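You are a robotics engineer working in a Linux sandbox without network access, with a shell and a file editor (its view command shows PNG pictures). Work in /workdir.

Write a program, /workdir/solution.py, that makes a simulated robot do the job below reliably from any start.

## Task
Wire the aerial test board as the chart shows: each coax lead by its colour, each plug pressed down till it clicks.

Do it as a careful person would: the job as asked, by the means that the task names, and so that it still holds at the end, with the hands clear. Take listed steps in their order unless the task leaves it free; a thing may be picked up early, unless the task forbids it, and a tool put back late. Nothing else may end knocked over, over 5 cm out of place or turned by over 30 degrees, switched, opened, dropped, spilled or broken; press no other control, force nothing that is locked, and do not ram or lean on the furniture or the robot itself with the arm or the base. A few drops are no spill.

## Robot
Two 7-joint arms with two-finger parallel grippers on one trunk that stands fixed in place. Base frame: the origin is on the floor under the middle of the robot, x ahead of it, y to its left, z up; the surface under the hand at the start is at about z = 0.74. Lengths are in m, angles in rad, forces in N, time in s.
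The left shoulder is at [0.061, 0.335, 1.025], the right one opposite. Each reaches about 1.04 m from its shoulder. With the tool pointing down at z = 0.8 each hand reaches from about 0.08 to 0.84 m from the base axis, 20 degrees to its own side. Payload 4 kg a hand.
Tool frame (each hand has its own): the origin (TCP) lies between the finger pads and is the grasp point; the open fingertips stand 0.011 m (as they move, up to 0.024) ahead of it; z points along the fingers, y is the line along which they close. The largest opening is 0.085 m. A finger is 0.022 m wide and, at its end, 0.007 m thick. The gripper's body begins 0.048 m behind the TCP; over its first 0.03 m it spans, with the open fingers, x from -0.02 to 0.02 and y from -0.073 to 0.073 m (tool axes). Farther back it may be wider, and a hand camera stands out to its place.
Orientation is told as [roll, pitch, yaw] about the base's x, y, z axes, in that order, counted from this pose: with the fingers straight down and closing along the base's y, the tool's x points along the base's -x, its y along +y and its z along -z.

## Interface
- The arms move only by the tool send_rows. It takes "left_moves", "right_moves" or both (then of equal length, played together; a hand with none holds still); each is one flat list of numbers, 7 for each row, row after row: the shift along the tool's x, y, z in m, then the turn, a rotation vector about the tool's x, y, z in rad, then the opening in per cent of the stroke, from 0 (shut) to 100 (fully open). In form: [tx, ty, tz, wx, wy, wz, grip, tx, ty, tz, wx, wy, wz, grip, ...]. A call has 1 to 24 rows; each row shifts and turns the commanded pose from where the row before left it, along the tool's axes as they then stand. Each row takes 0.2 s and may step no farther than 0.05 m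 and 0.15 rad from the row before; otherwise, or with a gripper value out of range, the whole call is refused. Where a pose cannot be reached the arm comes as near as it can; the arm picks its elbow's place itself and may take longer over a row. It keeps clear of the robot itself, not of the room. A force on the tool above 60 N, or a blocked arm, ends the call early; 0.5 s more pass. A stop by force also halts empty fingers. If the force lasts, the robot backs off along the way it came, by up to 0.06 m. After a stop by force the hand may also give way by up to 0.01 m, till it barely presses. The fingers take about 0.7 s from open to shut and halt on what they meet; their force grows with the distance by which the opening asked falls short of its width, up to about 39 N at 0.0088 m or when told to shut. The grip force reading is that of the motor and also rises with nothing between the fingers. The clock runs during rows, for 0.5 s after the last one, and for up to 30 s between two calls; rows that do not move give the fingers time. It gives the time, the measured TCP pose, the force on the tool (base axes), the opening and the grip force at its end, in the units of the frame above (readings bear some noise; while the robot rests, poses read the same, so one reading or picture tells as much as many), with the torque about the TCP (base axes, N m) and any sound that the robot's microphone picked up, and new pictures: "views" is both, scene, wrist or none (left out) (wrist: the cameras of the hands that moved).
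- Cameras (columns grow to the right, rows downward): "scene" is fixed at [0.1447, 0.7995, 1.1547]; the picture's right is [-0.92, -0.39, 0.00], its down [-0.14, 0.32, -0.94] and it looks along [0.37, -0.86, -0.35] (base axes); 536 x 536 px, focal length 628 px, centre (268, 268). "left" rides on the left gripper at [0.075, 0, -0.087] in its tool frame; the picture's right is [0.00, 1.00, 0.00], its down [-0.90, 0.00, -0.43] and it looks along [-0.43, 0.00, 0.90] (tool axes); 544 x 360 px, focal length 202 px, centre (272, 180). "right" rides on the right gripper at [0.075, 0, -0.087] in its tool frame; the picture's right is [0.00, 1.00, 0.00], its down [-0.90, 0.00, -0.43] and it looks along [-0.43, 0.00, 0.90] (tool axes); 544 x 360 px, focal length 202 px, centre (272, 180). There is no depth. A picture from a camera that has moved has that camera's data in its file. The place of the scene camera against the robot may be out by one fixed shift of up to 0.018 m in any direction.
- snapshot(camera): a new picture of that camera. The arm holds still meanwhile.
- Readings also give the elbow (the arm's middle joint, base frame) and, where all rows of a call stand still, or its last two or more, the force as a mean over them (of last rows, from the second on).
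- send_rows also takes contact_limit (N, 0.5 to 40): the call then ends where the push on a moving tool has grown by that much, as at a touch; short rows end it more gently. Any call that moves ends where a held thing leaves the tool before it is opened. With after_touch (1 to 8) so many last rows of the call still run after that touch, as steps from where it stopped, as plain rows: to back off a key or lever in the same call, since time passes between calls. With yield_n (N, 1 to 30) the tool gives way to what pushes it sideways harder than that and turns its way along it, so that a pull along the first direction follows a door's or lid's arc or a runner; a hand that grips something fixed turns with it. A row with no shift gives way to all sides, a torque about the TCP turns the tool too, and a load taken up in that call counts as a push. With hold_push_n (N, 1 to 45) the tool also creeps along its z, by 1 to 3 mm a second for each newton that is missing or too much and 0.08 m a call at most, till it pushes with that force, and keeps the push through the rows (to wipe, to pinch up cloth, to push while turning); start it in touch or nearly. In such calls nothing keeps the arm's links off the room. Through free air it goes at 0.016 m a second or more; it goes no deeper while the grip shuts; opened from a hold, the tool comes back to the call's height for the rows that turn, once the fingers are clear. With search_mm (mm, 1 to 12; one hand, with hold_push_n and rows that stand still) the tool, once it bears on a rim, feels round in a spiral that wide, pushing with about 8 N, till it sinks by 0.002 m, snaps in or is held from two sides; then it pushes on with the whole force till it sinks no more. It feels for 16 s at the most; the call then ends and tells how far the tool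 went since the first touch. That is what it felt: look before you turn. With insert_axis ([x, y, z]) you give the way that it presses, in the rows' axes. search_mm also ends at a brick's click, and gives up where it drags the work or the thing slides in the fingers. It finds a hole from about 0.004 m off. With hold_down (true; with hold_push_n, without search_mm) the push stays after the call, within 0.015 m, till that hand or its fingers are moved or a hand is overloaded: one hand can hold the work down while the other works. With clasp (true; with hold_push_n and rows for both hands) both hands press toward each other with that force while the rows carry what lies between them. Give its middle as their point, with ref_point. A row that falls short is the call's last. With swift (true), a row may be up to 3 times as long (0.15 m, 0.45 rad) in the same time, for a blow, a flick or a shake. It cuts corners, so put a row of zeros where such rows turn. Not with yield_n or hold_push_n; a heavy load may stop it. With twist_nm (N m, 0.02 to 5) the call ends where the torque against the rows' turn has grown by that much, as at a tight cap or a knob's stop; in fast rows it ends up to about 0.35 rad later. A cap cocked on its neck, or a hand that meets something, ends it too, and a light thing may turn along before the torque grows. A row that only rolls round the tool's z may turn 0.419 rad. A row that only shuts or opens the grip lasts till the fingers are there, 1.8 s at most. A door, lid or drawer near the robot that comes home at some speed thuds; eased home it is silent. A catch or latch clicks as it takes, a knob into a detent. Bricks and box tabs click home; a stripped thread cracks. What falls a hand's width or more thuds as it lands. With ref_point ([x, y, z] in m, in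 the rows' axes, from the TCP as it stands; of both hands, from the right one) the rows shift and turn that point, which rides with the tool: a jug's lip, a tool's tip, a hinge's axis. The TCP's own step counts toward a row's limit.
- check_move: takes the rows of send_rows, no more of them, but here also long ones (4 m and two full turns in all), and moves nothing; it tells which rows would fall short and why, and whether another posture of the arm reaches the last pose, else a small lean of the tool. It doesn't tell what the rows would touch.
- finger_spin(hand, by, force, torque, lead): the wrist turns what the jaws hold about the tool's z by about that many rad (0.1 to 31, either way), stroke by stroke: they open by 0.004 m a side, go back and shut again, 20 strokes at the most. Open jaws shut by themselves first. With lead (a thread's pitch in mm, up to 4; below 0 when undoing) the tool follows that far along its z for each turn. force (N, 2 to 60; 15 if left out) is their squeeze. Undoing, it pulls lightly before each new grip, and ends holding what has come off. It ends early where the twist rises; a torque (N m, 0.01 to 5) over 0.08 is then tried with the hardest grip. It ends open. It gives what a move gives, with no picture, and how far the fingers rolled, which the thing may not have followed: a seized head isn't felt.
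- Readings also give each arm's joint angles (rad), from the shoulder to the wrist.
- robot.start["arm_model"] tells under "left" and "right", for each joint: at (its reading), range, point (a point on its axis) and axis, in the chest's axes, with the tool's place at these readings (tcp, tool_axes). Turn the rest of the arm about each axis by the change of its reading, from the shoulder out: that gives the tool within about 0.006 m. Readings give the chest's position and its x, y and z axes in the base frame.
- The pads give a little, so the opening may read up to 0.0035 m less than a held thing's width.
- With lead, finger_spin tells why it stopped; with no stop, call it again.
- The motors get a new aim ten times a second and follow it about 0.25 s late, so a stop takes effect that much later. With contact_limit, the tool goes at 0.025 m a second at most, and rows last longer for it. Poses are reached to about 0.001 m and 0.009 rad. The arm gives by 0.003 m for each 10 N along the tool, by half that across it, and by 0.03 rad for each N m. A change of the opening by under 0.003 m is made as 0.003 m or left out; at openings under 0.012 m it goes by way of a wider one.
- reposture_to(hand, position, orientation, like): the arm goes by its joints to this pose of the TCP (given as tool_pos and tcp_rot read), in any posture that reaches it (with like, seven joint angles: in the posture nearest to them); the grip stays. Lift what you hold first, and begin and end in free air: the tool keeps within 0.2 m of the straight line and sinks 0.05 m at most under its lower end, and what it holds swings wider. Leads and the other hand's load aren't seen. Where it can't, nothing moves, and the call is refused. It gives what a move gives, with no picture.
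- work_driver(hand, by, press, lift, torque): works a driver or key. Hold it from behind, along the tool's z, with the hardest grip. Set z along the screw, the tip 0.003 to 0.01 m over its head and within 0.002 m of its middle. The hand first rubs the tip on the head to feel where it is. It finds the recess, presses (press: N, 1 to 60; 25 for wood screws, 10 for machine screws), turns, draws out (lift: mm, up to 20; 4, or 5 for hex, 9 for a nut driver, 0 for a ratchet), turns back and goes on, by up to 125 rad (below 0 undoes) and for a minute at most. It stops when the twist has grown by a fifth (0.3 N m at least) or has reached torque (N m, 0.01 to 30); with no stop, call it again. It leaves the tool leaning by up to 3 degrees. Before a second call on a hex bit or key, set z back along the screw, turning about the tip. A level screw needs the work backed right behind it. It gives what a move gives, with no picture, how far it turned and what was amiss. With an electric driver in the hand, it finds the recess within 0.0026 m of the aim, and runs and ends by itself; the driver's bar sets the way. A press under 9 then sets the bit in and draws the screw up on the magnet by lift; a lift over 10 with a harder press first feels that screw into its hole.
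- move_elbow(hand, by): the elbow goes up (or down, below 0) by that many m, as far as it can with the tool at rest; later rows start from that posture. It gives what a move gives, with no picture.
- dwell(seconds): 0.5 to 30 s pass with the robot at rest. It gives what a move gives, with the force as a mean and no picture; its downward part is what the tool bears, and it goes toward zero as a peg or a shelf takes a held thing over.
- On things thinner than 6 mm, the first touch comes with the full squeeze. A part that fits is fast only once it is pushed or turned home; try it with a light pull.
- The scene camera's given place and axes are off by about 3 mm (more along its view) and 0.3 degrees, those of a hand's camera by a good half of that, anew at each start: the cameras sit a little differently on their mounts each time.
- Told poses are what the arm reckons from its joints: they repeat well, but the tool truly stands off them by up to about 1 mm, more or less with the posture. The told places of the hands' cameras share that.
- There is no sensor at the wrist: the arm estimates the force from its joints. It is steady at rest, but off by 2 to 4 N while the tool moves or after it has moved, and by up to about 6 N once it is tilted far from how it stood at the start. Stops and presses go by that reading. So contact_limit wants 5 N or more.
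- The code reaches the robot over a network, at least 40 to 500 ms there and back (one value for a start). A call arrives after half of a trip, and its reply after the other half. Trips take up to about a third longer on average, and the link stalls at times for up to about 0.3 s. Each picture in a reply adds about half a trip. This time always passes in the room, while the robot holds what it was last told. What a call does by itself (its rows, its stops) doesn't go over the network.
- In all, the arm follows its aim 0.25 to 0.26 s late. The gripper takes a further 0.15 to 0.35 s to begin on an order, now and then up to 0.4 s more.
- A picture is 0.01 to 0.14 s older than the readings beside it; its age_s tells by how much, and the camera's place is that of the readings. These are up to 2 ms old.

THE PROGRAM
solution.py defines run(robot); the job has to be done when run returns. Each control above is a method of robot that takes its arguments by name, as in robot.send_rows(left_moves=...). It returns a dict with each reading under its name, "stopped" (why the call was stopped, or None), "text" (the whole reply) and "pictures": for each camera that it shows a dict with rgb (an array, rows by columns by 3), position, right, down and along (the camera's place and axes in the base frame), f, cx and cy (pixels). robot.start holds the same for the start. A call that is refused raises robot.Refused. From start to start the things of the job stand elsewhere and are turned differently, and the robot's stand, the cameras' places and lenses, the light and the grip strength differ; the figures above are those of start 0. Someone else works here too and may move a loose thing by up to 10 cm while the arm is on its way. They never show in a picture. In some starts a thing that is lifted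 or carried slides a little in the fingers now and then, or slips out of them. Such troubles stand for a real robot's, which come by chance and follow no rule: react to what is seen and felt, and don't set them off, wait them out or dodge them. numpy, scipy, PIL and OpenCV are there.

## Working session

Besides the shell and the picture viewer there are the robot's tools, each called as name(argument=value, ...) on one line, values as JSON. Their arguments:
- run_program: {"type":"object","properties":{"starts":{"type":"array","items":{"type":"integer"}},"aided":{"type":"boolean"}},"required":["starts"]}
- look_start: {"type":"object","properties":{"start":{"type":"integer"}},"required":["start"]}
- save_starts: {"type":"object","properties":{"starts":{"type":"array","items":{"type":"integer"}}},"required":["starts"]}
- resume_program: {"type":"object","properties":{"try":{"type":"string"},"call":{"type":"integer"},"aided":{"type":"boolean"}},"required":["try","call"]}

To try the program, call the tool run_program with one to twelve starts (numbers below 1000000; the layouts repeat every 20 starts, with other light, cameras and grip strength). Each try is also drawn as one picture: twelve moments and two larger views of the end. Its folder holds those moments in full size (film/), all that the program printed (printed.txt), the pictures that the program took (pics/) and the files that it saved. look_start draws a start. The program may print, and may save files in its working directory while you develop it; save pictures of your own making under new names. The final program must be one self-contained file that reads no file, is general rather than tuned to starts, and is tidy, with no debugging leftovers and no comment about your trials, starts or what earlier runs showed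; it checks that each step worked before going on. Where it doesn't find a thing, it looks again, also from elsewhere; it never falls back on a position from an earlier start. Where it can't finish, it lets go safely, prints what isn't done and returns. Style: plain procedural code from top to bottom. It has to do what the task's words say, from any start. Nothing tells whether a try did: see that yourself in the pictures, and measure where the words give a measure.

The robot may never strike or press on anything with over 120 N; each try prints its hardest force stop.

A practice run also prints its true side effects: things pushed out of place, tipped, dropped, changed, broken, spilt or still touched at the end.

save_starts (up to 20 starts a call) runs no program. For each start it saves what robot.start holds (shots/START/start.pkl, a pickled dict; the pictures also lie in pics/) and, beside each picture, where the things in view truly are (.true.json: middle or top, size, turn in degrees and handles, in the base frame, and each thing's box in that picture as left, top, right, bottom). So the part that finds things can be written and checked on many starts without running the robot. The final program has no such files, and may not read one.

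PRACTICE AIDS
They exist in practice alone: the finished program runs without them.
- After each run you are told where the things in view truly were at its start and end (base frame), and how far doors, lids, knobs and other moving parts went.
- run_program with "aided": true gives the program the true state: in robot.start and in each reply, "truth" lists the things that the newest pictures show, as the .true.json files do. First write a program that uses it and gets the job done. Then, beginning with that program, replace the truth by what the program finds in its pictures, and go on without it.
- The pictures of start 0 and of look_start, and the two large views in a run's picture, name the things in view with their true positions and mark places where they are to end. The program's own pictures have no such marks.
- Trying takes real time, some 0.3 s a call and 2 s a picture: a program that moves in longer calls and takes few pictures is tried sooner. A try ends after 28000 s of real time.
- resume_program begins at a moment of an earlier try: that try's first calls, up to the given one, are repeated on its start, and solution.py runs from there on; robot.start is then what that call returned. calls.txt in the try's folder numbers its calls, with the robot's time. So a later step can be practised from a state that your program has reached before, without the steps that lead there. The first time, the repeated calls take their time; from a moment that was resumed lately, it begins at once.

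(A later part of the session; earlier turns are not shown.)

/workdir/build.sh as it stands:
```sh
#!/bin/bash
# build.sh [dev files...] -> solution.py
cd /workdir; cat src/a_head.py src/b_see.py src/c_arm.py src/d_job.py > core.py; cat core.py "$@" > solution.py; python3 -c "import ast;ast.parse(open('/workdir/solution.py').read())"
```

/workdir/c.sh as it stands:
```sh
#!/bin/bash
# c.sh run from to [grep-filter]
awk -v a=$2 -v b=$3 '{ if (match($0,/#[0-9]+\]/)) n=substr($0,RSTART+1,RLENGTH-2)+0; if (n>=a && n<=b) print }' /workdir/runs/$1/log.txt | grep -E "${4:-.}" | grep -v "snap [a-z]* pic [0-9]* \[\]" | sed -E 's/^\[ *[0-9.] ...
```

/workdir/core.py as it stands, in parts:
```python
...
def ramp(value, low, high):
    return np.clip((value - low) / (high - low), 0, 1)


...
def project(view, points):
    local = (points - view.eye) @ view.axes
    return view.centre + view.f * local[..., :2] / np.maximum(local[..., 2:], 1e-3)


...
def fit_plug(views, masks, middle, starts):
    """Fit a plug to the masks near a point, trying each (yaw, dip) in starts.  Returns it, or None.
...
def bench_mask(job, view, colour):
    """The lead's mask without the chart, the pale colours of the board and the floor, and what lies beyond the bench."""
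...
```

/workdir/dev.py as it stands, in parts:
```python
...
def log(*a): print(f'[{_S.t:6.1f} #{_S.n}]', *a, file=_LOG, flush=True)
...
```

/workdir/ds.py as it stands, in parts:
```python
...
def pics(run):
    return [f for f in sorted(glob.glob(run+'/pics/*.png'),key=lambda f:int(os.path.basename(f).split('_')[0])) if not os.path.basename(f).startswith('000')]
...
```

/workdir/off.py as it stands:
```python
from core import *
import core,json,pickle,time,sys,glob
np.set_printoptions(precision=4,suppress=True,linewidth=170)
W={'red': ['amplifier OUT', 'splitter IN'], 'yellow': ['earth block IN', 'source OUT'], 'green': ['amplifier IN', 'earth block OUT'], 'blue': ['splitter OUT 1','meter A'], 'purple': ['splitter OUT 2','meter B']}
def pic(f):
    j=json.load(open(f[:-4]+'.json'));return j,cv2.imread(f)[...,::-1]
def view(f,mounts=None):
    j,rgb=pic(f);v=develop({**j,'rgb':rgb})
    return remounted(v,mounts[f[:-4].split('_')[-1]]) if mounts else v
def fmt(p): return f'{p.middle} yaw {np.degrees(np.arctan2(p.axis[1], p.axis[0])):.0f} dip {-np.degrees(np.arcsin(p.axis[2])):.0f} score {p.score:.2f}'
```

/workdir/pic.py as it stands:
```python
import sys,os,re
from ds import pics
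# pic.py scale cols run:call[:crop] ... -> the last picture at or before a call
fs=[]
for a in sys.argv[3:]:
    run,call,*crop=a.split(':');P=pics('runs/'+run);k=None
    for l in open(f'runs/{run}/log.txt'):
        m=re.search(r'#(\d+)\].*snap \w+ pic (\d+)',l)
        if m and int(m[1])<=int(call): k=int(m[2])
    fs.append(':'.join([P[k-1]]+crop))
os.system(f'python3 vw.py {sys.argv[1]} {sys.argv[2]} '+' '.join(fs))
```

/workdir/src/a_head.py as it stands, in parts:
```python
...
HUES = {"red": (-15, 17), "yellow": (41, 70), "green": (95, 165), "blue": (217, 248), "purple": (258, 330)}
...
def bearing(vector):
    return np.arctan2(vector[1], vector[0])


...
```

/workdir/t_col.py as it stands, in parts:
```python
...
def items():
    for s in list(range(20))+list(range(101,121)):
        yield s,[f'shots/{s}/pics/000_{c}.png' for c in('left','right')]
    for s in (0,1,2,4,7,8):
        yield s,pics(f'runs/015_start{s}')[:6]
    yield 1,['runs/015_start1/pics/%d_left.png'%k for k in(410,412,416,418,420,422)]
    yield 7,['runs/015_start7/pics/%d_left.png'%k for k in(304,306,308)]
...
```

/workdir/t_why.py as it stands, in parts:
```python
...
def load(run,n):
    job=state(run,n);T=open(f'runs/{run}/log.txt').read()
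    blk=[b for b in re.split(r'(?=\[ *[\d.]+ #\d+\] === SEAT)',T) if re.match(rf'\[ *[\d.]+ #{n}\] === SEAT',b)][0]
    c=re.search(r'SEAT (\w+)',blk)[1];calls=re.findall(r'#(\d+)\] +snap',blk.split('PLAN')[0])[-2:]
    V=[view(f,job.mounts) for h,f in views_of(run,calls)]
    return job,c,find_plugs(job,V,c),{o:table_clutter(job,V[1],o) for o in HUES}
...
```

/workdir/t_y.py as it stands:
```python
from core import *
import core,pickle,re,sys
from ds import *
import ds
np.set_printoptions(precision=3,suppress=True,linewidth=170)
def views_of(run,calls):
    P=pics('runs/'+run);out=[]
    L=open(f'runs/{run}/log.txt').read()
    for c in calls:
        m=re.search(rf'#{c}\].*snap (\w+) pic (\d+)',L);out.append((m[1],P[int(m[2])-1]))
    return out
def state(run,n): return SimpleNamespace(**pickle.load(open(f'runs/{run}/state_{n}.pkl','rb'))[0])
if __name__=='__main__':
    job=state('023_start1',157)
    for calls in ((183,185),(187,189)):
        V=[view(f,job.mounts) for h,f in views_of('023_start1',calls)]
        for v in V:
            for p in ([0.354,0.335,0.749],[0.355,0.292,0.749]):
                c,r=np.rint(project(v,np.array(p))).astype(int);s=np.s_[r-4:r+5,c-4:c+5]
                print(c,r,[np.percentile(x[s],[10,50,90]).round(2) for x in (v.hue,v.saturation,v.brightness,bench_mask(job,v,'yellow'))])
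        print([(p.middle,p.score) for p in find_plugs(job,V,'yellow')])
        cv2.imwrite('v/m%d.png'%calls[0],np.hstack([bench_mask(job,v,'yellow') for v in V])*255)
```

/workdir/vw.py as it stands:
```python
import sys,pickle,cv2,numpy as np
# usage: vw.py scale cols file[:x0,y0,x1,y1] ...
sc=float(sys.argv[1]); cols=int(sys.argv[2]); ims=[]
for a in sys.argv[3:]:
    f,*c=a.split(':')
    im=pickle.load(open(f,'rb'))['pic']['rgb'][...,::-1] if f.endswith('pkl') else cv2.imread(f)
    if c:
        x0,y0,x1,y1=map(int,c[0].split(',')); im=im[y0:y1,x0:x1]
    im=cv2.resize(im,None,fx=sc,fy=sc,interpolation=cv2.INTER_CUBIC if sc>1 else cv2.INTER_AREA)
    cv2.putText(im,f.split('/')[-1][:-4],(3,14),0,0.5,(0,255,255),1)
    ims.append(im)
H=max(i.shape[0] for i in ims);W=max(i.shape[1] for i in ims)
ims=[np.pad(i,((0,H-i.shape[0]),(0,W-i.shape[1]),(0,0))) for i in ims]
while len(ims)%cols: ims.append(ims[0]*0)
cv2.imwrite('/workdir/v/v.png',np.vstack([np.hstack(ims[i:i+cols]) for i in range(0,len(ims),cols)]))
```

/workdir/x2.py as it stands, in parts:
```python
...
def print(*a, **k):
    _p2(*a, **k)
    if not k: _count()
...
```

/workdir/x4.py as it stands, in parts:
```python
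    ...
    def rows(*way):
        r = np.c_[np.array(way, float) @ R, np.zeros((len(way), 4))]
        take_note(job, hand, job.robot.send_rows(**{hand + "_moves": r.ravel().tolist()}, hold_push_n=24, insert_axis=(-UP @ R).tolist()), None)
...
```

View /workdir/v/v.png

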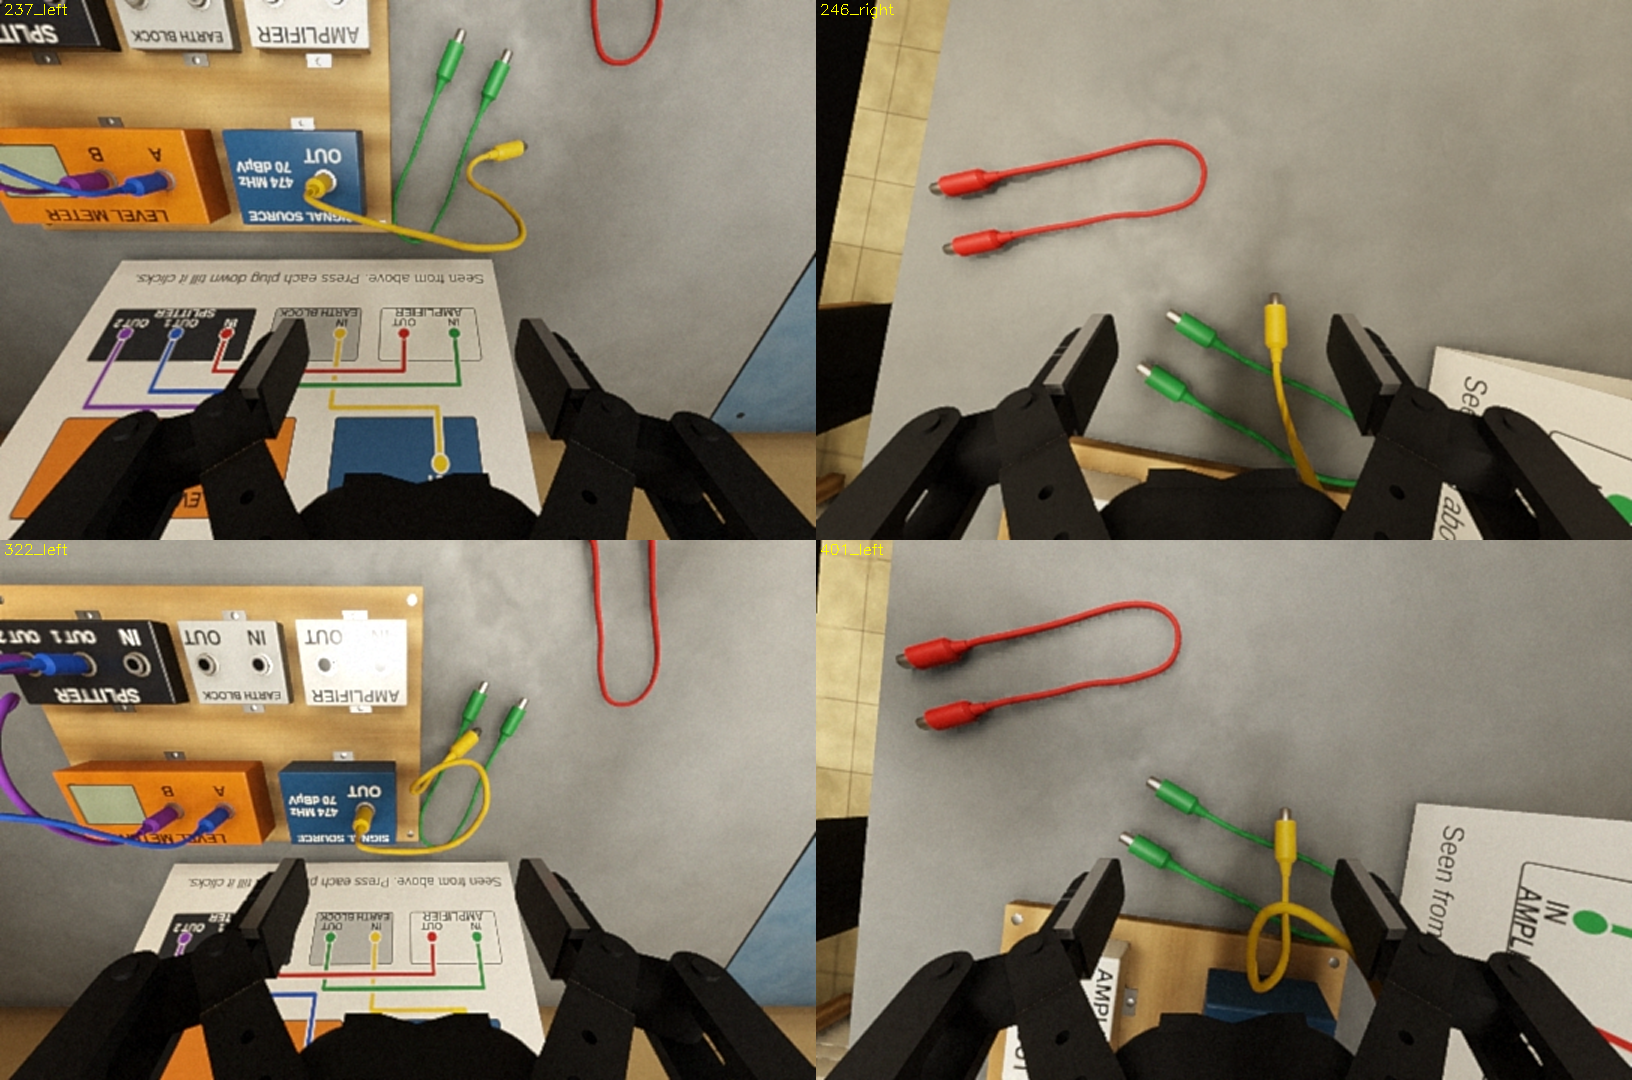

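```bash
cd /workdir; cat ds.py | head -40; cat > t_m.py <<'E'
from t_y import *
# t_m.py run state colour call,call [x y z]
run,st,col=sys.argv[1],int(sys.argv[2]),sys.argv[3]
job=state(run,st);calls=list(map(int,sys.argv[4].split(',')));p=np.array(list(map(float,sys.argv[5:8])))
F=views_of(run,calls);V=[view(f,job.mounts) for h,f in F];rows=[]
M=[bench_mask(job,v,col) for v in V]
for (h,f),v,m in zip(F,V,M):
    c,r=np.rint(project(v,p)).astype(int);im=cv2.imread(f);pad=lambda a:np.pad(a,((50,50),(50,50),(0,0)))[r:r+100,c:c+100]
    rows.append(np.hstack([cv2.resize(pad(x),None,fx=5,fy=5,interpolation=cv2.INTER_NEAREST) for x in (im,np.uint8(np.dstack([m]*3)*255))]))
cv2.imwrite('v/v.png',np.vstack(rows))
for d in (0,.2,.4,.6,.8):
  for yaw in [float(sys.argv[8])]:
    q=fit_plug(V,M,p,[(np.radians(yaw),d)])
    if q: print(d,q.middle,np.degrees(bearing(q.axis)).round(),np.degrees(-np.arcsin(q.axis[2])).round(),q.score)
E
./build.sh; grep -n "snap" runs/029_start30/log.txt | grep -E "#(20[5-8])\]"; python3 t_m.py 029_start30 193 yellow 206,208 0.575 0.207 0.754 97
```

```text
from off import *
import re,os
from t_f3 import mounts
def pics(run):
    return [f for f in sorted(glob.glob(run+'/pics/*.png'),key=lambda f:int(os.path.basename(f).split('_')[0])) if not os.path.basename(f).startswith('000')]
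def sights(run,key='SIGHT'):
    """(colour, files, true middle, true dip, est middle, yaw, dip)"""
    P=pics(run);out=[];last=[];colour=None
    for l in open(run+'/log.txt'):
        m=re.search(r'=== SEAT (\w+)',l)
        if m: colour=m[1]
        m=re.search(r'snap (left|right) pic (\d+)',l)
        if m: last=last[-1:]+[P[int(m[2])-1]]
        m=re.search(key+r' .*?\[(.*?)\] yaw (\S+) dip (\S+) score (\S+) ERR \[(.*?)\] dyaw \S+ truedip (\S+)',l)
        if m:
            e=np.array(m[1].split(),float);out.append((colour,list(last),e-np.array(m[5].split(),float)/1000,float(m[6]),e,float(m[2]),float(m[3])))
    return out
274:[ 402.1 #206]    snap right pic 40 []
276:[ 404.5 #208]    snap right pic 41 []
0 [0.575 0.209 0.75 ] 97.0 10.0 0.8573492773017372
0.2 [0.575 0.209 0.75 ] 97.0 10.0 0.8574895372897775
0.4 [0.575 0.209 0.75 ] 97.0 10.0 0.8567289395718573
0.6 [0.575 0.209 0.75 ] 97.0 10.0 0.8573242121397745
0.8 [0.575 0.209 0.75 ] 97.0 10.0 0.8573489664946309
```

View /workdir/v/v.png

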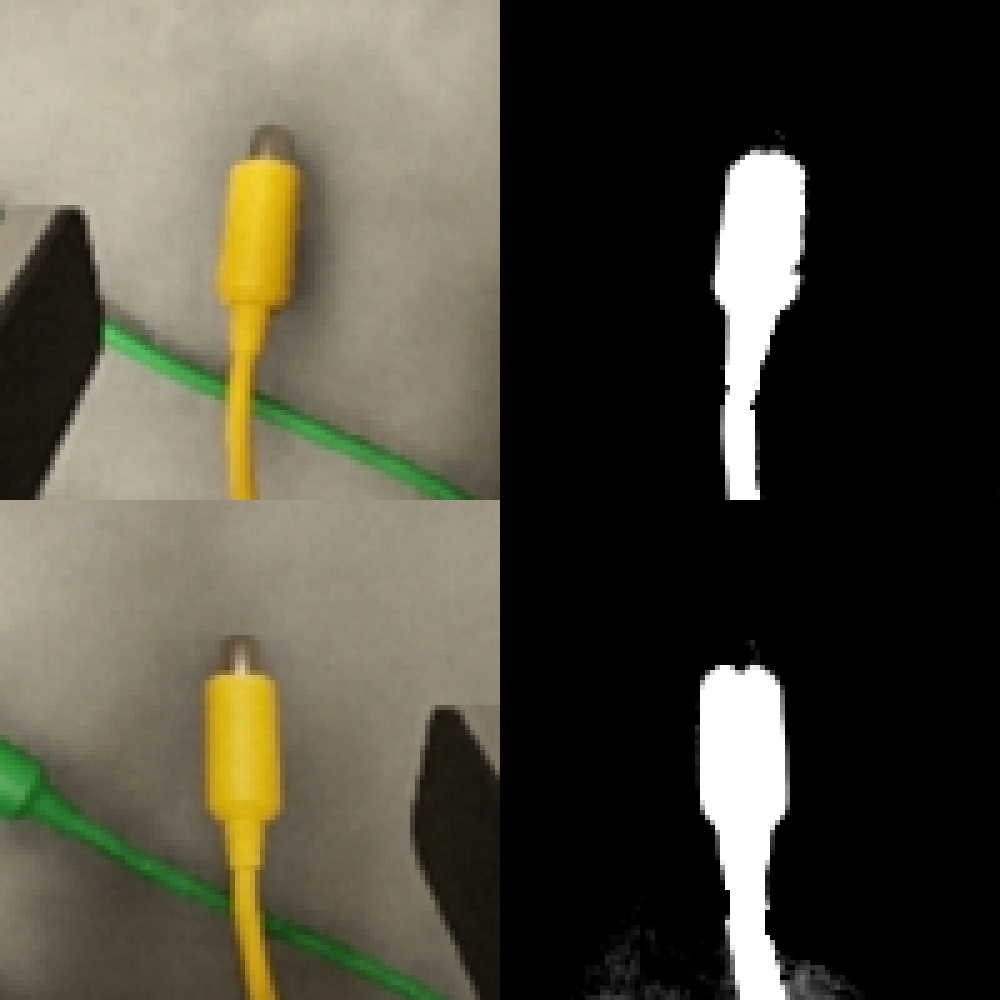

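```bash
cd /workdir; cat off.py | head -30; ls runs | cut -c1-3 | sort | uniq -c | tail -15; cat > t_sg.py <<'E'
from t_y import *
import glob
def cases(pats,key='SIGHT'):
    out=[]
    for pat in pats:
      for run in sorted(glob.glob(f'runs/{pat}_*')):
        P=pics(run);last=[];job=None;prev=None
        for l in open(run+'/log.txt'):
            m=re.search(r'#(\d+)\] === SEAT (\w+)',l)
            if m: colour=m[2];st=int(m[1])
            m=re.search(r'snap (left|right) pic (\d+)',l)
            if m and int(m[2])<=len(P): last=last[-1:]+[P[int(m[2])-1]]
            m=re.search(r'#(\d+)\] '+key+r' .*?\[(.*?)\] yaw (\S+) dip (\S+) score (\S+) ERR \[(.*?)\] dyaw \S+ truedip (\S+)',l)
            if m:
                e=np.array(m[2].split(),float);out.append(dict(run=run[5:],st=st,call=int(m[1]),colour=colour,files=list(last),true=e-np.array(m[6].split(),float)/1000,tdip=float(m[7]),est=e,yaw=float(m[3]),dip=float(m[4])))
    return out
if __name__=='__main__':
    C=cases(['023','027','029']);print(len(C))
    for col in HUES:
      for flat in (1,0):
        c=[x for x in C if x['colour']==col and (x['tdip']<4)==flat]
        e=np.array([np.r_[(x['est']-x['true'])*1000,x['dip']-x['tdip']] for x in c])
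        print(col,flat,len(c),'mean',e.mean(0).round(1),'sd',e.std(0).round(1),'max',np.abs(e).max(0).round(1))
E
python3 t_sg.py
```

```text
from core import *
import core,json,pickle,time,sys,glob
np.set_printoptions(precision=4,suppress=True,linewidth=170)
W={'red': ['amplifier OUT', 'splitter IN'], 'yellow': ['earth block IN', 'source OUT'], 'green': ['amplifier IN', 'earth block OUT'], 'blue': ['splitter OUT 1','meter A'], 'purple': ['splitter OUT 2','meter B']}
def pic(f):
    j=json.load(open(f[:-4]+'.json'));return j,cv2.imread(f)[...,::-1]
def view(f,mounts=None):
    j,rgb=pic(f);v=develop({**j,'rgb':rgb})
    return remounted(v,mounts[f[:-4].split('_')[-1]]) if mounts else v
def fmt(p): return f'{p.middle} yaw {np.degrees(np.arctan2(p.axis[1], p.axis[0])):.0f} dip {-np.degrees(np.arcsin(p.axis[2])):.0f} score {p.score:.2f}'
      6 017
      1 018
      1 019
      1 020
      1 021
      1 022
      6 023
      5 024
      1 025
      6 026
      6 027
      1 028
     12 029
      6 030
      6 031
177
red 1 15 mean [-0.7  0.3  0.4  0. ] sd [0.5 0.6 0.3 0. ] max [1.3 1.3 0.5 0. ]
red 0 18 mean [-0.2  1.  -0.6 -2.6] sd [0.6 0.6 0.4 1.7] max [1.6 2.4 1.2 5. ]
yellow 1 18 mean [-0.3  0.2  0.4  0. ] sd [0.7 0.8 0.2 0. ] max [1.3 1.7 0.5 0. ]
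yellow 0 18 mean [-0.7  0.9 -0.2 -3.1] sd [0.6 1.7 1.5 4. ] max [ 2.2  5.1  4.9 18. ]
green 1 21 mean [-0.6  0.2 -0.1  0. ] sd [0.7 0.6 0.5 0. ] max [1.8 1.5 0.5 0. ]
green 0 14 mean [-0.2  0.3 -1.  -2.6] sd [0.8 1.4 0.4 2. ] max [1.7 2.6 1.9 5. ]
blue 1 17 mean [-1.   0.4 -0.1  0. ] sd [0.6 0.8 0.5 0. ] max [2.  1.8 0.5 0. ]
blue 0 18 mean [-0.8 -0.1 -0.  -2.1] sd [0.7 0.8 0.4 1.3] max [2.6 1.7 0.9 5. ]
purple 1 20 mean [-1.1  0.4  0.4 -0. ] sd [0.6 0.7 0.3 0.5] max [2.4 1.6 0.5 2. ]
purple 0 18 mean [-0.9 -0.2 -0.5 -1.9] sd [0.7 0.6 0.6 1.1] max [2.2 1.3 1.5 5. ]
```

```bash
cd /workdir; cat > t_sg2.py <<'E'
from t_sg import *
from multiprocessing import Pool
cv2.setNumThreads(1)
def trimmed(view,mask,lo,hi,k=7):
    chroma=view.saturation*view.brightness*mask
    rel=cv2.morphologyEx(chroma,cv2.MORPH_CLOSE,np.ones((5,5),np.uint8))/(cv2.dilate(chroma,np.ones((k,k),np.uint8))+1e-3)
    return mask*ramp(rel,lo,hi)
VAR={'old':None,'a':(0.2,0.5),'b':(0.3,0.6),'c':(0.1,0.4)}
def one(c):
    job=state(c['run'],c['st']);V=[view(f,job.mounts) for f in c['files']];M=[bench_mask(job,v,c['colour']) for v in V];out={}
    for k,p in VAR.items():
        m=M if p is None else [trimmed(v,x,*p) for v,x in zip(V,M)]
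        q=fit_plug(V,m,c['est'],[(np.radians(c['yaw']),np.radians(c['tdip']))])
        out[k]=np.r_[(q.middle-c['true'])*1000,np.degrees(-np.arcsin(q.axis[2]))-c['tdip'],q.score] if q else np.full(5,np.nan)
    return out
if __name__=='__main__':
    C=cases(['023','027','029']);R=Pool(2).map(one,C)
    for k in VAR:
      print('==',k)
      for col in HUES:
        for flat in (0,):
          e=np.array([r[k] for x,r in zip(C,R) if x['colour']==col and (x['tdip']<4)==flat])
          print(col,flat,np.isnan(e[:,0]).sum(),'mean',np.nanmean(e,0).round(2),'sd',np.nanstd(e,0).round(1)[:4],'max',np.nanmax(np.abs(e),0).round(1)[:4],np.nanmin(e[:,4]).round(2))
      e=np.array([r[k] for x,r in zip(C,R) if (x['tdip']<4)]);print('flat',np.isnan(e[:,0]).sum(),'mean',np.nanmean(e,0).round(2),'sd',np.nanstd(e,0).round(1)[:4],'max',np.nanmax(np.abs(e),0).round(1)[:4],np.nanmin(e[:,4]).round(2))
E
OMP_NUM_THREADS=1 python3 t_sg2.py
```

```text
multiprocessing.pool.RemoteTraceback: 
"""
Traceback (most recent call last):
  File "/workdir/t_sg2.py", line 10, in one
    job=state(c['run'],c['st']);V=[view(f,job.mounts) for f in c['files']];M=[bench_mask(job,v,c['colour']) for v in V];out={}
  File "/workdir/t_y.py", line 12, in state
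    def state(run,n): return SimpleNamespace(**pickle.load(open(f'runs/{run}/state_{n}.pkl','rb'))[0])
                                                           ~~~~^^^^^^^^^^^^^^^^^^^^^^^^^^^^^^^^^^
FileNotFoundError: [Errno 2] No such file or directory: 'runs/027_start0/state_454.pkl'
"""

The above exception was the direct cause of the following exception:

Traceback (most recent call last):
  File "/workdir/t_sg2.py", line 17, in <module>
    C=cases(['023','027','029']);R=Pool(2).map(one,C)
                                   ~~~~~~~~~~~^^^^^^^
FileNotFoundError: [Errno 2] No such file or directory: 'runs/027_start0/state_454.pkl'
```

```bash
cd /workdir; ls runs/027_start0/*.pkl | wc -l; python3 - <<'E'
s=open('t_y.py').read()
s=s.replace("def state(run,n): return SimpleNamespace(**pickle.load(open(f'runs/{run}/state_{n}.pkl','rb'))[0])","""def state(run,n):
    f=f'runs/{run}/state_{n}.pkl'
    if not os.path.exists(f): print('no state',f,file=sys.stderr);f=sorted(glob.glob(f'runs/{run}/state_*.pkl'),key=lambda f:abs(int(f.split('_')[-1][:-4])-n))[0]
    return SimpleNamespace(**pickle.load(open(f,'rb'))[0])""")
open('t_y.py','w').write(s)
E
OMP_NUM_THREADS=1 python3 t_sg2.py 2>&1 | grep -v "no state"
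```

```text
0
multiprocessing.pool.RemoteTraceback: 
"""
Traceback (most recent call last):
  File "/workdir/t_sg2.py", line 10, in one
    job=state(c['run'],c['st']);V=[view(f,job.mounts) for f in c['files']];M=[bench_mask(job,v,c['colour']) for v in V];out={}
  File "/workdir/t_y.py", line 14, in state
IndexError: list index out of range
"""

The above exception was the direct cause of the following exception:

Traceback (most recent call last):
  File "/workdir/t_sg2.py", line 17, in <module>
    C=cases(['023','027','029']);R=Pool(2).map(one,C)
                                   ~~~~~~~~~~~^^^^^^^
IndexError: list index out of rangels: cannot access 'runs/027_start0/*.pkl': No such file or directory
```

```bash
cd /workdir; ls runs/027_start0 runs/023_start1 | head -30; python3 - <<'E'
s=open('t_sg.py').read()
s=s.replace("        P=pics(run);last=[]","        if not glob.glob(run+'/state_*.pkl'): print('skip',run);continue\n        P=pics(run);last=[]")
open('t_sg.py','w').write(s)
E
OMP_NUM_THREADS=1 python3 t_sg2.py 2>&1 | grep -v "no state"
```

```text
runs/023_start1:
calls.txt
film
film.png
log.txt
pics
printed.txt
solution.py
state_118.pkl
state_157.pkl
state_21.pkl
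state_214.pkl
state_288.pkl
state_322.pkl
state_358.pkl
state_378.pkl
state_395.pkl
state_52.pkl
state_85.pkl

runs/027_start0:
calls.txt
film
film.png
log.txt
pics
printed.txt
solution.py
skip runs/027_start0
skip runs/027_start1
skip runs/027_start13
skip runs/027_start6
skip runs/027_start8
skip runs/027_start9
== old
red 0 0 mean [-0.23  1.03 -0.59 -2.58  0.9 ] sd [0.6 0.6 0.4 1.6] max [1.6 2.4 1.2 5. ] 0.89
yellow 0 0 mean [-0.69  1.   -0.27 -3.09  0.9 ] sd [0.6 1.5 1.5 4. ] max [ 2.2  4.1  4.9 17.8] 0.82
green 0 0 mean [-0.2   0.25 -0.96 -2.63  0.9 ] sd [0.8 1.4 0.4 2.1] max [1.7 2.6 1.9 5.4] 0.88
blue 0 0 mean [-0.77 -0.07 -0.03 -2.13  0.9 ] sd [0.7 0.8 0.5 1.3] max [2.6 1.7 0.9 4.7] 0.82
purple 0 0 mean [-0.93 -0.17 -0.5  -2.01  0.9 ] sd [0.7 0.6 0.6 1. ] max [2.2 1.3 1.5 4.8] 0.86
flat 0 mean [-0.79  0.3   0.18 -0.02  0.91] sd [0.7 0.7 0.5 0.2] max [2.4 1.9 0.5 2. ] 0.84
== a
red 0 0 mean [-0.39  1.04 -0.17 -1.46  0.9 ] sd [0.6 0.6 0.5 1.5] max [1.7 2.5 1.6 4. ] 0.89
yellow 0 0 mean [-0.63  0.9  -0.02 -2.45  0.9 ] sd [0.5 1.4 1.6 3.7] max [ 1.8  3.9  4.7 17.1] 0.8
green 0 0 mean [-0.23  0.32 -0.5  -2.24  0.89] sd [0.8 1.3 0.4 2.3] max [1.7 2.4 1.5 7.1] 0.87
blue 0 0 mean [-0.87  0.05  0.29 -1.81  0.88] sd [0.7 0.9 0.5 2. ] max [2.6 2.1 1.2 6.4] 0.79
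purple 0 0 mean [-0.93 -0.   -0.15 -1.15  0.88] sd [0.7 0.7 0.8 2.4] max [ 2.   1.2  2.7 10.4] 0.85
flat 0 mean [-0.81  0.41  0.21 -0.05  0.89] sd [0.7 0.7 0.5 0.5] max [2.6 2.  1.7 4. ] 0.82
== b
red 0 0 mean [-0.42  1.    0.02 -0.9   0.9 ] sd [0.6 0.5 0.5 1.6] max [1.7 2.1 1.6 4. ] 0.89
yellow 0 0 mean [-0.62  0.91  0.07 -2.15  0.89] sd [0.5 1.2 1.5 3.8] max [ 1.7  3.   4.6 16.9] 0.76
green 0 0 mean [-0.28  0.41 -0.19 -2.17  0.88] sd [0.8 1.2 0.5 2.8] max [1.7 2.3 1.3 8.4] 0.86
blue 0 0 mean [-0.95  0.12  0.48 -1.87  0.86] sd [0.7 0.8 0.5 2.8] max [2.7 2.2 1.7 7.5] 0.75
purple 0 0 mean [-0.95  0.15  0.17 -0.47  0.86] sd [0.7 0.7 0.6 3. ] max [ 2.1  1.4  1.7 12.3] 0.81
flat 0 mean [-0.87  0.46  0.23 -0.06  0.88] sd [0.7 0.7 0.5 0.6] max [2.9 2.2 1.9 3.8] 0.75
== c
red 0 0 mean [-0.32  1.04 -0.41 -2.04  0.9 ] sd [0.6 0.6 0.4 1.7] max [1.7 2.5 1.1 4.4] 0.89
yellow 0 0 mean [-0.65  0.94 -0.12 -2.57  0.9 ] sd [0.5 1.4 1.6 3.8] max [ 2.   3.9  4.8 17.4] 0.82
green 0 0 mean [-0.21  0.26 -0.74 -2.42  0.89] sd [0.8 1.3 0.4 2.2] max [1.7 2.4 1.7 6.3] 0.88
blue 0 0 mean [-0.78  0.01  0.12 -1.65  0.89] sd [0.7 0.8 0.4 1.4] max [2.6 2.  1.1 5.1] 0.82
purple 0 0 mean [-0.95 -0.1  -0.28 -1.34  0.89] sd [0.7 0.6 0.5 0.8] max [2.1 1.3 1.2 3.2] 0.86
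flat 0 mean [-0.8   0.36  0.2  -0.06  0.9 ] sd [0.7 0.7 0.5 0.5] max [2.6 1.9 1.3 3.7] 0.83
```

```bash
cd /workdir; python3 - <<'E'
import re,glob,numpy as np
T=[];F=[]
for f in glob.glob('runs/02[3-9]*/log.txt'):
    for l in open(f):
        m=re.search(r'#(\d+)\] FOUND (\w+) \[(.*?)\] yaw (\S+) dip (\S+) score (\S+) ERR \[(.*?)\] dyaw \S+ truedip (\S+)',l)
        if m:
            e=np.linalg.norm(np.array(m[7].split(),float));r=(f[5:-8],m[1],m[2],float(m[6]),round(e),m[5],m[8],m[3].split()[2])
            (T if e<7 else F).append(r)
print(len(T),np.percentile([t[3] for t in T],[0,1,5,10,50]))
print([t for t in T if t[3]<.78])
for x in F: print(x)
E
python3 pp.py 029_start25 029_start34 029_start31 | cut -c1-200
```

```text
422 [0.61   0.7442 0.84   0.86   0.89  ]
[('023_start1', '224', 'yellow', 0.64, 1, '-0', '0', '0.7475'), ('023_start1', '228', 'yellow', 0.61, 3, '-0', '0', '0.7475'), ('023_start1', '294', 'yellow', 0.69, 3, '16', '18', '0.751'), ('029_start34', '368', 'red', 0.76, 1, '68', '75', '0.777'), ('029_start34', '379', 'red', 0.63, 2, '62', '76', '0.7745'), ('029_start34', '412', 'red', 0.74, 5, '16', '22', '0.7622')]
('024_start5', '28', 'yellow', 0.68, 374, '-1', '0', '0.8654')
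('029_start30', '200', 'yellow', 0.61, 112, '65', '29', '0.766')
('029_start30', '279', 'yellow', 0.62, 65, '38', '26', '0.7962')
('029_start30', '297', 'yellow', 0.72, 17, '14', '26', '0.7548')
('029_start30', '316', 'yellow', 0.71, 12, '60', '18', '0.7631')
('026_start13', '308', 'red', 0.67, 27, '42', '0', '0.7743')
('029_start25', '426', 'red', 0.8, 15, '15', '74', '0.7647')
('023_start1', '201', 'yellow', 0.61, 227, '15', '0', '0.7518')
('029_start31', '133', 'blue', 0.69, 13, '19', '63', '0.7522')
('029_start31', '133', 'blue', 0.65, 24, '-0', '63', '0.7475')
('023_start6', '251', 'yellow', 0.75, 9, '-0', '30', '0.7475')
('023_start6', '251', 'yellow', 0.65, 12, '-34', '30', '0.7623')
('029_start37', '305', 'yellow', 0.61, 43, '43', '58', '0.7597')
## 029_start25
#22 pur R splOUT2 c3.7 31/12>-30 land-102 nat-18 F F F R UNCL
#73 pur REPRESS splitter OUT 2 !plug in splitter OUT 2 did not c
#87 pur [r0.15 b+3 t-64 d3] R splOUT2 c11.9 45/14>-105 land-48 nat+33 F OK-2
#125 pur [r0.16 b+6 t+73 d16] R metB c2.2 45/-155>-60+ OK1
#157 blu R splOUT1 c5.9 45/30>-30 land-102 nat-18 OK-2
#192 blu [r0.14 b+1 t-18 d21] L metA c4.7 31/60>-60- OK-1
#228 yel L srcOUT c1.3 45/3>30 land102 nat+18 OK-1
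#260 yel [r0.13 b-26 t+41 d22] L earIN c7.3 38/-37>15+ OK-2
#295 red L ampOUT c4.5 45/4>15 land84 nat+21 OK-2
#328 red [r0.14 b-10 t+42 d18] L splIN c11.0 38/-54>0+ left the tool#358 F !plug slipped out of the fingers
#365 red L splIN c17.8 45/90>0- !plug no longer lies where it was
#381 red AGAIN R ampOUT c9.7 45/0>30 land102 nat+33 pop#396 OK-0
#412 red - [r0.05 b-108 t-172 d15] NONE AGAIN L ampOUT c14.0 45/15>15 land102 nat+33 pop#439 OK-0
#457 red - -
## 029_start34
#22 pur R splOUT2 c2.3 38/24>-45 land-108 nat-27 F OK-2
#54 pur [r0.12 b+15 t-51 d18] R metB c3.0 45/21>-60- OK-1
#87 blu R splOUT1 c6.3 31/-13>-30 land-102 nat-18 OK-0
#119 blu [r0.15 b+7 t-46 d27] L metA c3.2 45/32>-60- F OK-2
#157 yel L srcOUT c2.3 38/26>30 land90 nat+30 OK-1
#188 yel [r0.13 b-45 t+33 d13] L earIN c8.4 31/-57>15+ OK-0
#227 red L ampOUT c8.8 38/-22>30 land102 nat+18 F OK-2
#262 red [r0.18 b-23 t+26 d16] L splIN c11.2 38/-52>-0+ s4.0 R UNCL
#303 red REPRESS splitter IN !plug in splitter IN did not clic
#316 red - - - AGAIN R ampOUT c9.4 45/15>30 land102 nat+33 pop#343 OK0
#359 red [r0.06 b-77 t+76 d68] - AGAIN L ampOUT c12.4 45/15>15 land102 nat+33 pop#389 OK-1
#405 red [r0.09 b-117 t+162 d16] NONE AGAIN R ampOUT c19.9 31/0>15 land126 nat+24 pop#426 OK-0
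#442 red [r0.21 b-33 t+1 d-0] L splIN c3.1 38/-55>-15+ OK-2
#483 gre L ampIN c9.3 38/-3>-135 land126 nat+9 pop#491 OK-2 CHECKED 8 {}
#531 gre [r0.10 b+40 t-26 d21] R earOUT c3.1 38/-79>-0+ OK1
#573 yel - NONE AGAIN L srcOUT c19.7 45/15>-120 land126 nat+24 pop#595 OK-2
#613 yel - [r0.21 b+37 t+68 d-0] NONE
## 029_start31
#21 pur R splOUT2 c2.0 38/-27>-45 land-108 nat-27 OK-2
#51 pur [r0.18 b+4 t-31 d37] R metB c11.2 45/41>135+ F R OK21
#93 blu R splOUT1 c6.2 38/-1>-30 land-102 nat-18 OK-2
#127 blu [r0.08 b+19 t+17 d19] NONE AGAIN L splOUT1 c10.4 45/-105>-105 land-102 nat-18 pop#144 OK-4 pop#161 CHECKED 2 {}
#175 blu [r0.10 b+24 t+67 d22] NONE AGAIN R splOUT1 c10.6 45/-45>-15 land-66 nat-24 pop#189 OK-0
#206 blu [r0.15 b-19 t-59 d17] R metA c3.6 45/55>135+ F OK-7
#239 yel L srcOUT c2.7 38/-13>30 land102 nat+18 OK-2
#272 yel [r0.18 b-15 t+33 d32] L earIN c10.8 45/-45>30+ OK-8
#305 red L ampOUT c5.2 45/9>30 land102 nat+18 OK-7
#339 red [r0.14 b-17 t+42 d20] L splIN c8.4 38/-36>-0+ R OK28
#381 gre L ampIN c11.5 38/11>-75 land42 nat-27 OK-2
#418 gre [r0.12 b-14 t+45 d23] L earOUT c9.6 38/-93>15+ F R OK28
#464 pur - - - - AGAIN R splOUT2 c7.1 45/105>135 land-126 nat+21 pop#497 F OK-10
#514 pur [r0.11 b-8 t+12 d-0] R metB c4.5 31/66>120+ F OK-4 !done: all leads are wired as the
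```

```bash
cd /workdir; W=210 ./c.sh 029_start25 340 365; echo; W=210 ./c.sh 029_start34 277 303
```

```text
#340 l [0.4702, 0.2365, 0.8524] [ 0. 20. -54.] F [0.6, -0.6, 0.6] gap 0.0852 
#341 SIGHT [0.5075 0.2547 0.7525] yaw 126 dip 20 score 0.91 ERR [-0.5 1.7 -0.5] dyaw 19 truedip 22
#342 l [0.503, 0.2617, 0.8428] [ 0 18. -54.] F [-0.2, -0.8, 1.8] gap 0.0227 
#343 l [0.5078, 0.2537, 0.7943] [ 0 19. -54.] F [0.0, -1.6, 3.2] gap 0.0227 
#344 l [0.5099, 0.2515, 0.7744] [ 0 18. -54.] F [2.0, -1.3, 0.3] gap 0.0227 
#345 l [0.5099, 0.2515, 0.7745] [ 0 18. -54.] F [2.1, -1.3, 0.6] gap 0.0148 
#346 l [0.5098, 0.2521, 0.8147] [ 0. 18. -54.] F [1.3, -1.6, 0.8] gap 0.0148 
#347 INHAND off [-1.2 -0.3 -0.5] dip 22 want 20
#347 OTHER [0.47 0.118 0.798] rel [ 0.0855 -0.1107 -0.0167] yaw -164.0 dip 89
#348 repo l [0.493, 0.2051, 0.9] [ 0 0. -54.] F [-0.6, 1.1, -0.1] gap 0.0148 
#349 repo l [0.4175, 0.1868, 0.9004] [ 0 0. -38.] F [0.0, 0.3, -0.3] gap 0.0148 
#350 repo l [0.3873, 0.1449, 0.9] [ 0. 0. -27.] F [1.4, 0.1, 0.2] gap 0.0148 
#351 repo l [0.395, 0.0668, 0.9] [ 0 0. -11.] F [2.4, 0.2, 0.3] gap 0.0148 
#352 repo l [0.4046, 0.0045, 0.8835] [ 0 -30. -4.] F [-0.6, -0.6, 0.6] gap 0.0148 
#353 repo l [0.4109, -0.0418, 0.8705] [ 0. -52. 0.] F [0.7, -1.3, -0.1] gap 0.0148 
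#354 repo l [0.4503, -0.042, 0.8445] [ 0. -52. 0.] F [-0.5, -0.3, 0.9] gap 0.0148 
#355 repo l [0.4505, -0.042, 0.8332] [ 0. -52. 0.] F [0.2, -0.9, -0.4] gap 0.0148 
#356 shift red [ 0.4698 -0.0419 0.8223] [0.0005 0.7752]
#356 SLIDE 0.5
#356 INHAND off [-0.7 -0.1 -0.3] dip 87 want 90
#356 OTHER [0.47 0.118 0.798] rel [ 0.0195 0.16 -0.0352] yaw -164.0 dip 89
#357 l [0.4506, -0.0423, 0.8203] [ 0. -52. 0.] F [0.4, -0.7, 1.6] gap 0.0148 
#358 l [0.4499, -0.0422, 0.8132] [ 0. -52. -0.] F [0.1, -1.5, 0.4] gap 0.0 stopped in row 5 (left hand): the held thing left the tool; the commanded pose is now the measured one
#358 FEEL_ {'hold_push_n': 9, 'search_mm': 3}
#359 l [0.4368, -0.0409, 0.7968] [ -1. -54. 2.] F [1.7, -3.4, 7.2] gap 0.0 the left tool went since the first touch: [-0.0124, 0.0025, -0.004]
#360 l [0.4351, -0.0379, 0.8122] [ 0. -53. 2.] F [-0.8, -0.1, 0.3] gap 0.0 
#361 repo l [0.45, -0.0424, 0.8329] [ 0 -52. 0.] F [-0.6, 0.2, 0.6] gap 0.0 
#362 l [0.45, -0.0424, 0.833] [ 0 -52. 0.] F [-0.7, 0.1, 0.5] gap 0.0227 
#363 l [0.4145, -0.0422, 0.8613] [ 0 -52. 0.] F [-0.3, -0.8, -1.2] gap 0.0227 
#364 l [0.3835, -0.0416, 0.9453] [ 0 -52. 0.] F [-0.4, -0.3, -0.3] gap 0.0227 
#365 l [0.3834, -0.0419, 0.9449] [ 0 -52. 0.] F [-0.4, -0.4, -0.3] gap 0.0852 
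#365 PRINT red lead: the plug slipped out of the fingers
#365 === SEAT red real 475

#277 l [0.5045, 0.288, 0.7936] [ 0 19. -54.] F [-1.3, -0.3, -0.4] gap 0.0231 
#278 l [0.5075, 0.2848, 0.7791] [ 0 18. -54.] F [-1.3, -1.5, 9.1] gap 0.0237 
#279 l [0.5084, 0.2848, 0.7766] [ 0 18. -54.] F [0.0, -1.7, 5.5] gap 0.0148 
#280 l [0.5068, 0.2857, 0.814] [ 0 18. -54.] F [-0.3, 0.0, 0.3] gap 0.0148 
#281 INHAND off [-0.1 0.4 4.4] dip 14 want 20
#281 OTHER [0.47 0.118 0.798] rel [ 0.1136 -0.1287 -0.016 ] yaw -150.0 dip 89
#282 repo l [0.4877, 0.205, 0.9] [ 0. 0 -54.] F [0.3, -1.5, -0.5] gap 0.0148 
#283 repo l [0.4144, 0.1838, 0.9] [ 0 0. -38.] F [2.0, -1.5, 0.8] gap 0.0148 
#284 repo l [0.3867, 0.1404, 0.8997] [ 0. 0. -27.] F [-0.4, -1.4, -0.1] gap 0.0148 
#285 repo l [0.3989, 0.0486, 0.8954] [ 0. -7. -9.] F [-0.4, -1.6, -0.4] gap 0.0148 
#286 repo l [0.4068, -0.0126, 0.8785] [ 0. -37. -3.] F [-1.3, -0.5, 0.1] gap 0.0148 
#287 repo l [0.431, -0.0436, 0.8577] [ 0. -52. -0.] F [0.3, -1.2, -0.4] gap 0.0148 
#288 repo l [0.4507, -0.0431, 0.8441] [ 0. -52. -0.] F [0.5, -0.4, 0.8] gap 0.0148 
#289 repo l [0.4499, -0.0435, 0.8329] [ 0. -52. -0.] F [0.1, 0.5, 0.8] gap 0.0148 
#290 shift red [ 0.4691 -0.0435 0.8219] [0.004 0.8287]
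#290 SLIDE 4.0
#290 INHAND off [-0.1 0.5 4.8] dip 83 want 90
#290 OTHER [0.47 0.118 0.798] rel [ 0.019 0.1616 -0.0349] yaw -150.0 dip 89
#291 l [0.4502, -0.0432, 0.8238] [ 0. -52. -0.] F [-0.4, 1.2, 0.4] gap 0.0148 
#292 l [0.451, -0.0438, 0.8149] [ 0. -52. -0.] F [0.3, -0.5, 2.1] gap 0.0148 STOP
#293 l [0.4524, -0.0441, 0.8131] [ -1. -54. 1.] F [-2.1, -0.9, 1.8] gap 0.0148 STOP
#294 shift red [ 0.4698 -0.0433 0.799 ] [0.0005 0.8306]
#294 HEIGHT 0.0045000000000000005 true [([ 0.0052, -0.0007, 0.006 ])]
#295 l [0.4524, -0.0441, 0.8131] [ -1. -54. 1.] F [-1.5, -0.9, 1.1] gap 0.0231 
#295 ROCK_ splitter IN
#296 repo l [0.4615, -0.0429, 0.8405] [ 0. -52. 0.] F [-0.6, -0.3, 0.8] gap 0.0237 
#297 l [0.4616, -0.0429, 0.8405] [ 0. -52. 0.] F [-0.6, -0.3, 0.9] gap 0.0 
#298 l [0.4615, -0.0436, 0.8117] [ 0. -52. 0.] F [-0.4, 0.1, 1.8] gap 0.0 
#299 l [0.4614, -0.0437, 0.8078] [ 0. -52. 0.] F [-1.0, 0.4, 2.3] gap 0.012 
#299 PRESSED off [10.8 -0.4 2.8] UNCLICKED
#300 l [0.4614, -0.0437, 0.8078] [ 0. -52. 0.] F [-1.0, 0.4, 2.3] gap 0.0227 
#301 l [0.4252, -0.0428, 0.8355] [ 0 -52. 0.] F [-1.0, -1.2, 0.8] gap 0.0227 
#302 l [0.3942, -0.0432, 0.9196] [ 0 -52. 0.] F [0.5, -1.7, 2.2] gap 0.0227 
#303 l [0.3943, -0.043, 0.9196] [ 0 -52. 0.] F [0.4, -1.9, 2.3] gap 0.0852 
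#303 === SEAT red real 391
#303 REPRESS splitter IN
```

```bash
cd /workdir; W=210 ./c.sh 029_start31 150 165; echo; W=210 ./c.sh 029_start34 483 500; python3 pic.py 1.3 2 029_start31:133 029_start31:156 029_start34:488 029_start34:492
```

```text
#150 repo l [0.392, -0.1697, 0.8897] [ 0. 0. -105.] F [0.3, -2.7, 2.1] gap 0.0148 
#151 repo l [0.4028, -0.1204, 0.8824] [ 0. -15. -105.] F [0.4, -1.7, 0.7] gap 0.0148 
#152 repo l [0.4135, -0.0702, 0.8753] [ 0 -30. -105.] F [0.4, -3.1, 0.7] gap 0.0148 
#153 repo l [0.4241, -0.0201, 0.8676] [ 0 -45. -105.] F [-0.2, -0.5, 1.8] gap 0.0148 
#154 repo l [0.4242, -0.0202, 0.836] [ 0. -45. -105.] F [-0.6, -1.0, 3.1] gap 0.0148 
#155 shift blue [ 0.4195 -0.0379 0.822 ] [0.002 0.8591]
#155 SLIDE 2.0
#155 INHAND off [-0.8 -0.2 0.8] dip 89 want 90
#155 OTHER [ 0.42 -0.139 0.76 ] rel [ 0.1159 0.0266 -0.076 ] yaw -234.0 dip 47
#156 l [0.4242, -0.0202, 0.8248] [ 0 -45. -105.] F [-0.6, -0.7, 2.7] gap 0.0148 
#157 l [0.4246, -0.0203, 0.8135] [ 0. -45. -105.] F [-1.0, -1.9, 2.6] gap 0.0148 STOP
#158 l [0.4247, -0.0214, 0.8043] [ 0. -46. -105.] F [0.0, -1.6, -0.9] gap 0.0148 heard: snap | STOP
#158 PRESSED off [ 0.6 -1. -3.8] 
#159 l [0.4247, -0.0214, 0.8043] [ 0. -46. -105.] F [-0.7, -1.0, 2.9] gap 0.0326 
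#160 l [0.4328, 0.0105, 0.8372] [ -1. -45. -105.] F [-1.9, -3.5, 1.2] gap 0.0326 
#161 l [0.4403, 0.0369, 0.9257] [ -1. -45. -105.] F [-0.9, -0.6, 0.4] gap 0.0326 heard: pop
#162 l [0.44, 0.0368, 0.9257] [ -1. -45. -105.] F [-0.8, -1.0, 0.3] gap 0.0847 
#163 repo l [0.4266, 0.0879, 0.865] [ -4. -23. -67.] F [-0.1, -2.0, 0.5] gap 0.0847 
#164 repo l [0.3996, 0.176, 0.8793] [ 0. -23. -28.] F [0.6, -1.4, 0.8] gap 0.0847 

#483 l [0.3876, -0.0207, 0.9152] [ 0. -52. -15.] F [1.9, -1.6, -0.1] gap 0.0852 
#483 === SEAT green real 591
#484 repo l [0.3377, 0.0484, 0.9002] [ 23. -28. -49.] F [1.5, -1.2, 0.9] gap 0.0852 
#485 repo l [0.2513, 0.1001, 0.8996] [ 18. -9. -69.] F [-0.5, -1.2, 0.1] gap 0.0852 
#486 repo l [0.5214, 0.332, 0.9128] [0 0. -0.] F [-1.0, -2.1, 0.6] gap 0.0852 
#488 repo l [0.5218, 0.1912, 0.9131] [ 0. 0. -0.] F [0.4, -2.1, 0.9] gap 0.0852 
#489 FOUND green [0.4813 0.2758 0.7475] yaw 177 dip -0 score 0.89 ERR [-0.7 -0.2 -0.5] dyaw -0 truedip 0
#489 FOUND green [0.4773 0.2368 0.7475] yaw 174 dip -0 score 0.89 ERR [-0.7 -0.2 -0.5] dyaw 0 truedip 0
#489 PLAN left amplifier IN tilt 0 cost 9.3 lean 38 gyaw -3 yaw -135 gap 0.032 land [0.3256 0.3614] plug [0.4813 0.2758 0.7475] sense 0 bend -90 top [0.4696 0.1632]
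#490 repo l [0.5021, 0.2645, 0.9167] [-1. 36. -3.] F [9.5, -17.2, -12.4] gap 0.0855 
#491 l [0.4943, 0.3152, 0.8468] [ 0. 38. -3.] F [0.1, -1.2, 0.8] gap 0.0852 heard: pop
#493 l [0.4895, 0.2355, 0.8463] [ 0. 38. -3.] F [-0.2, -0.9, -1.9] gap 0.0852 
#494 SIGHT [0.4811 0.2758 0.7475] yaw 177 dip -0 score 0.88 ERR [-0.9 -0.2 -0.5] dyaw -0 truedip 0
#495 l [0.4913, 0.2753, 0.8366] [0 38. -3.] F [1.2, -2.0, 0.2] gap 0.032 
#496 l [0.4916, 0.2753, 0.7866] [0 38. -3.] F [1.1, -0.6, 0.2] gap 0.032 
#497 l [0.4916, 0.276, 0.766] [0 38. -3.] F [1.0, -1.4, -0.8] gap 0.032 
#498 l [0.4916, 0.276, 0.7661] [0 38. -3.] F [1.1, -1.5, -0.7] gap 0.0148 
#499 l [0.4917, 0.2753, 0.8066] [0 38. -3.] F [0.7, -0.1, -0.6] gap 0.0148 
#500 INHAND off [-0.6 -0.9 -1.3] dip 0 want 0
#500 OTHER [0.477 0.235 0.748] rel [-0.0123 -0.0411 -0.0586] yaw -187.0 dip 0
```

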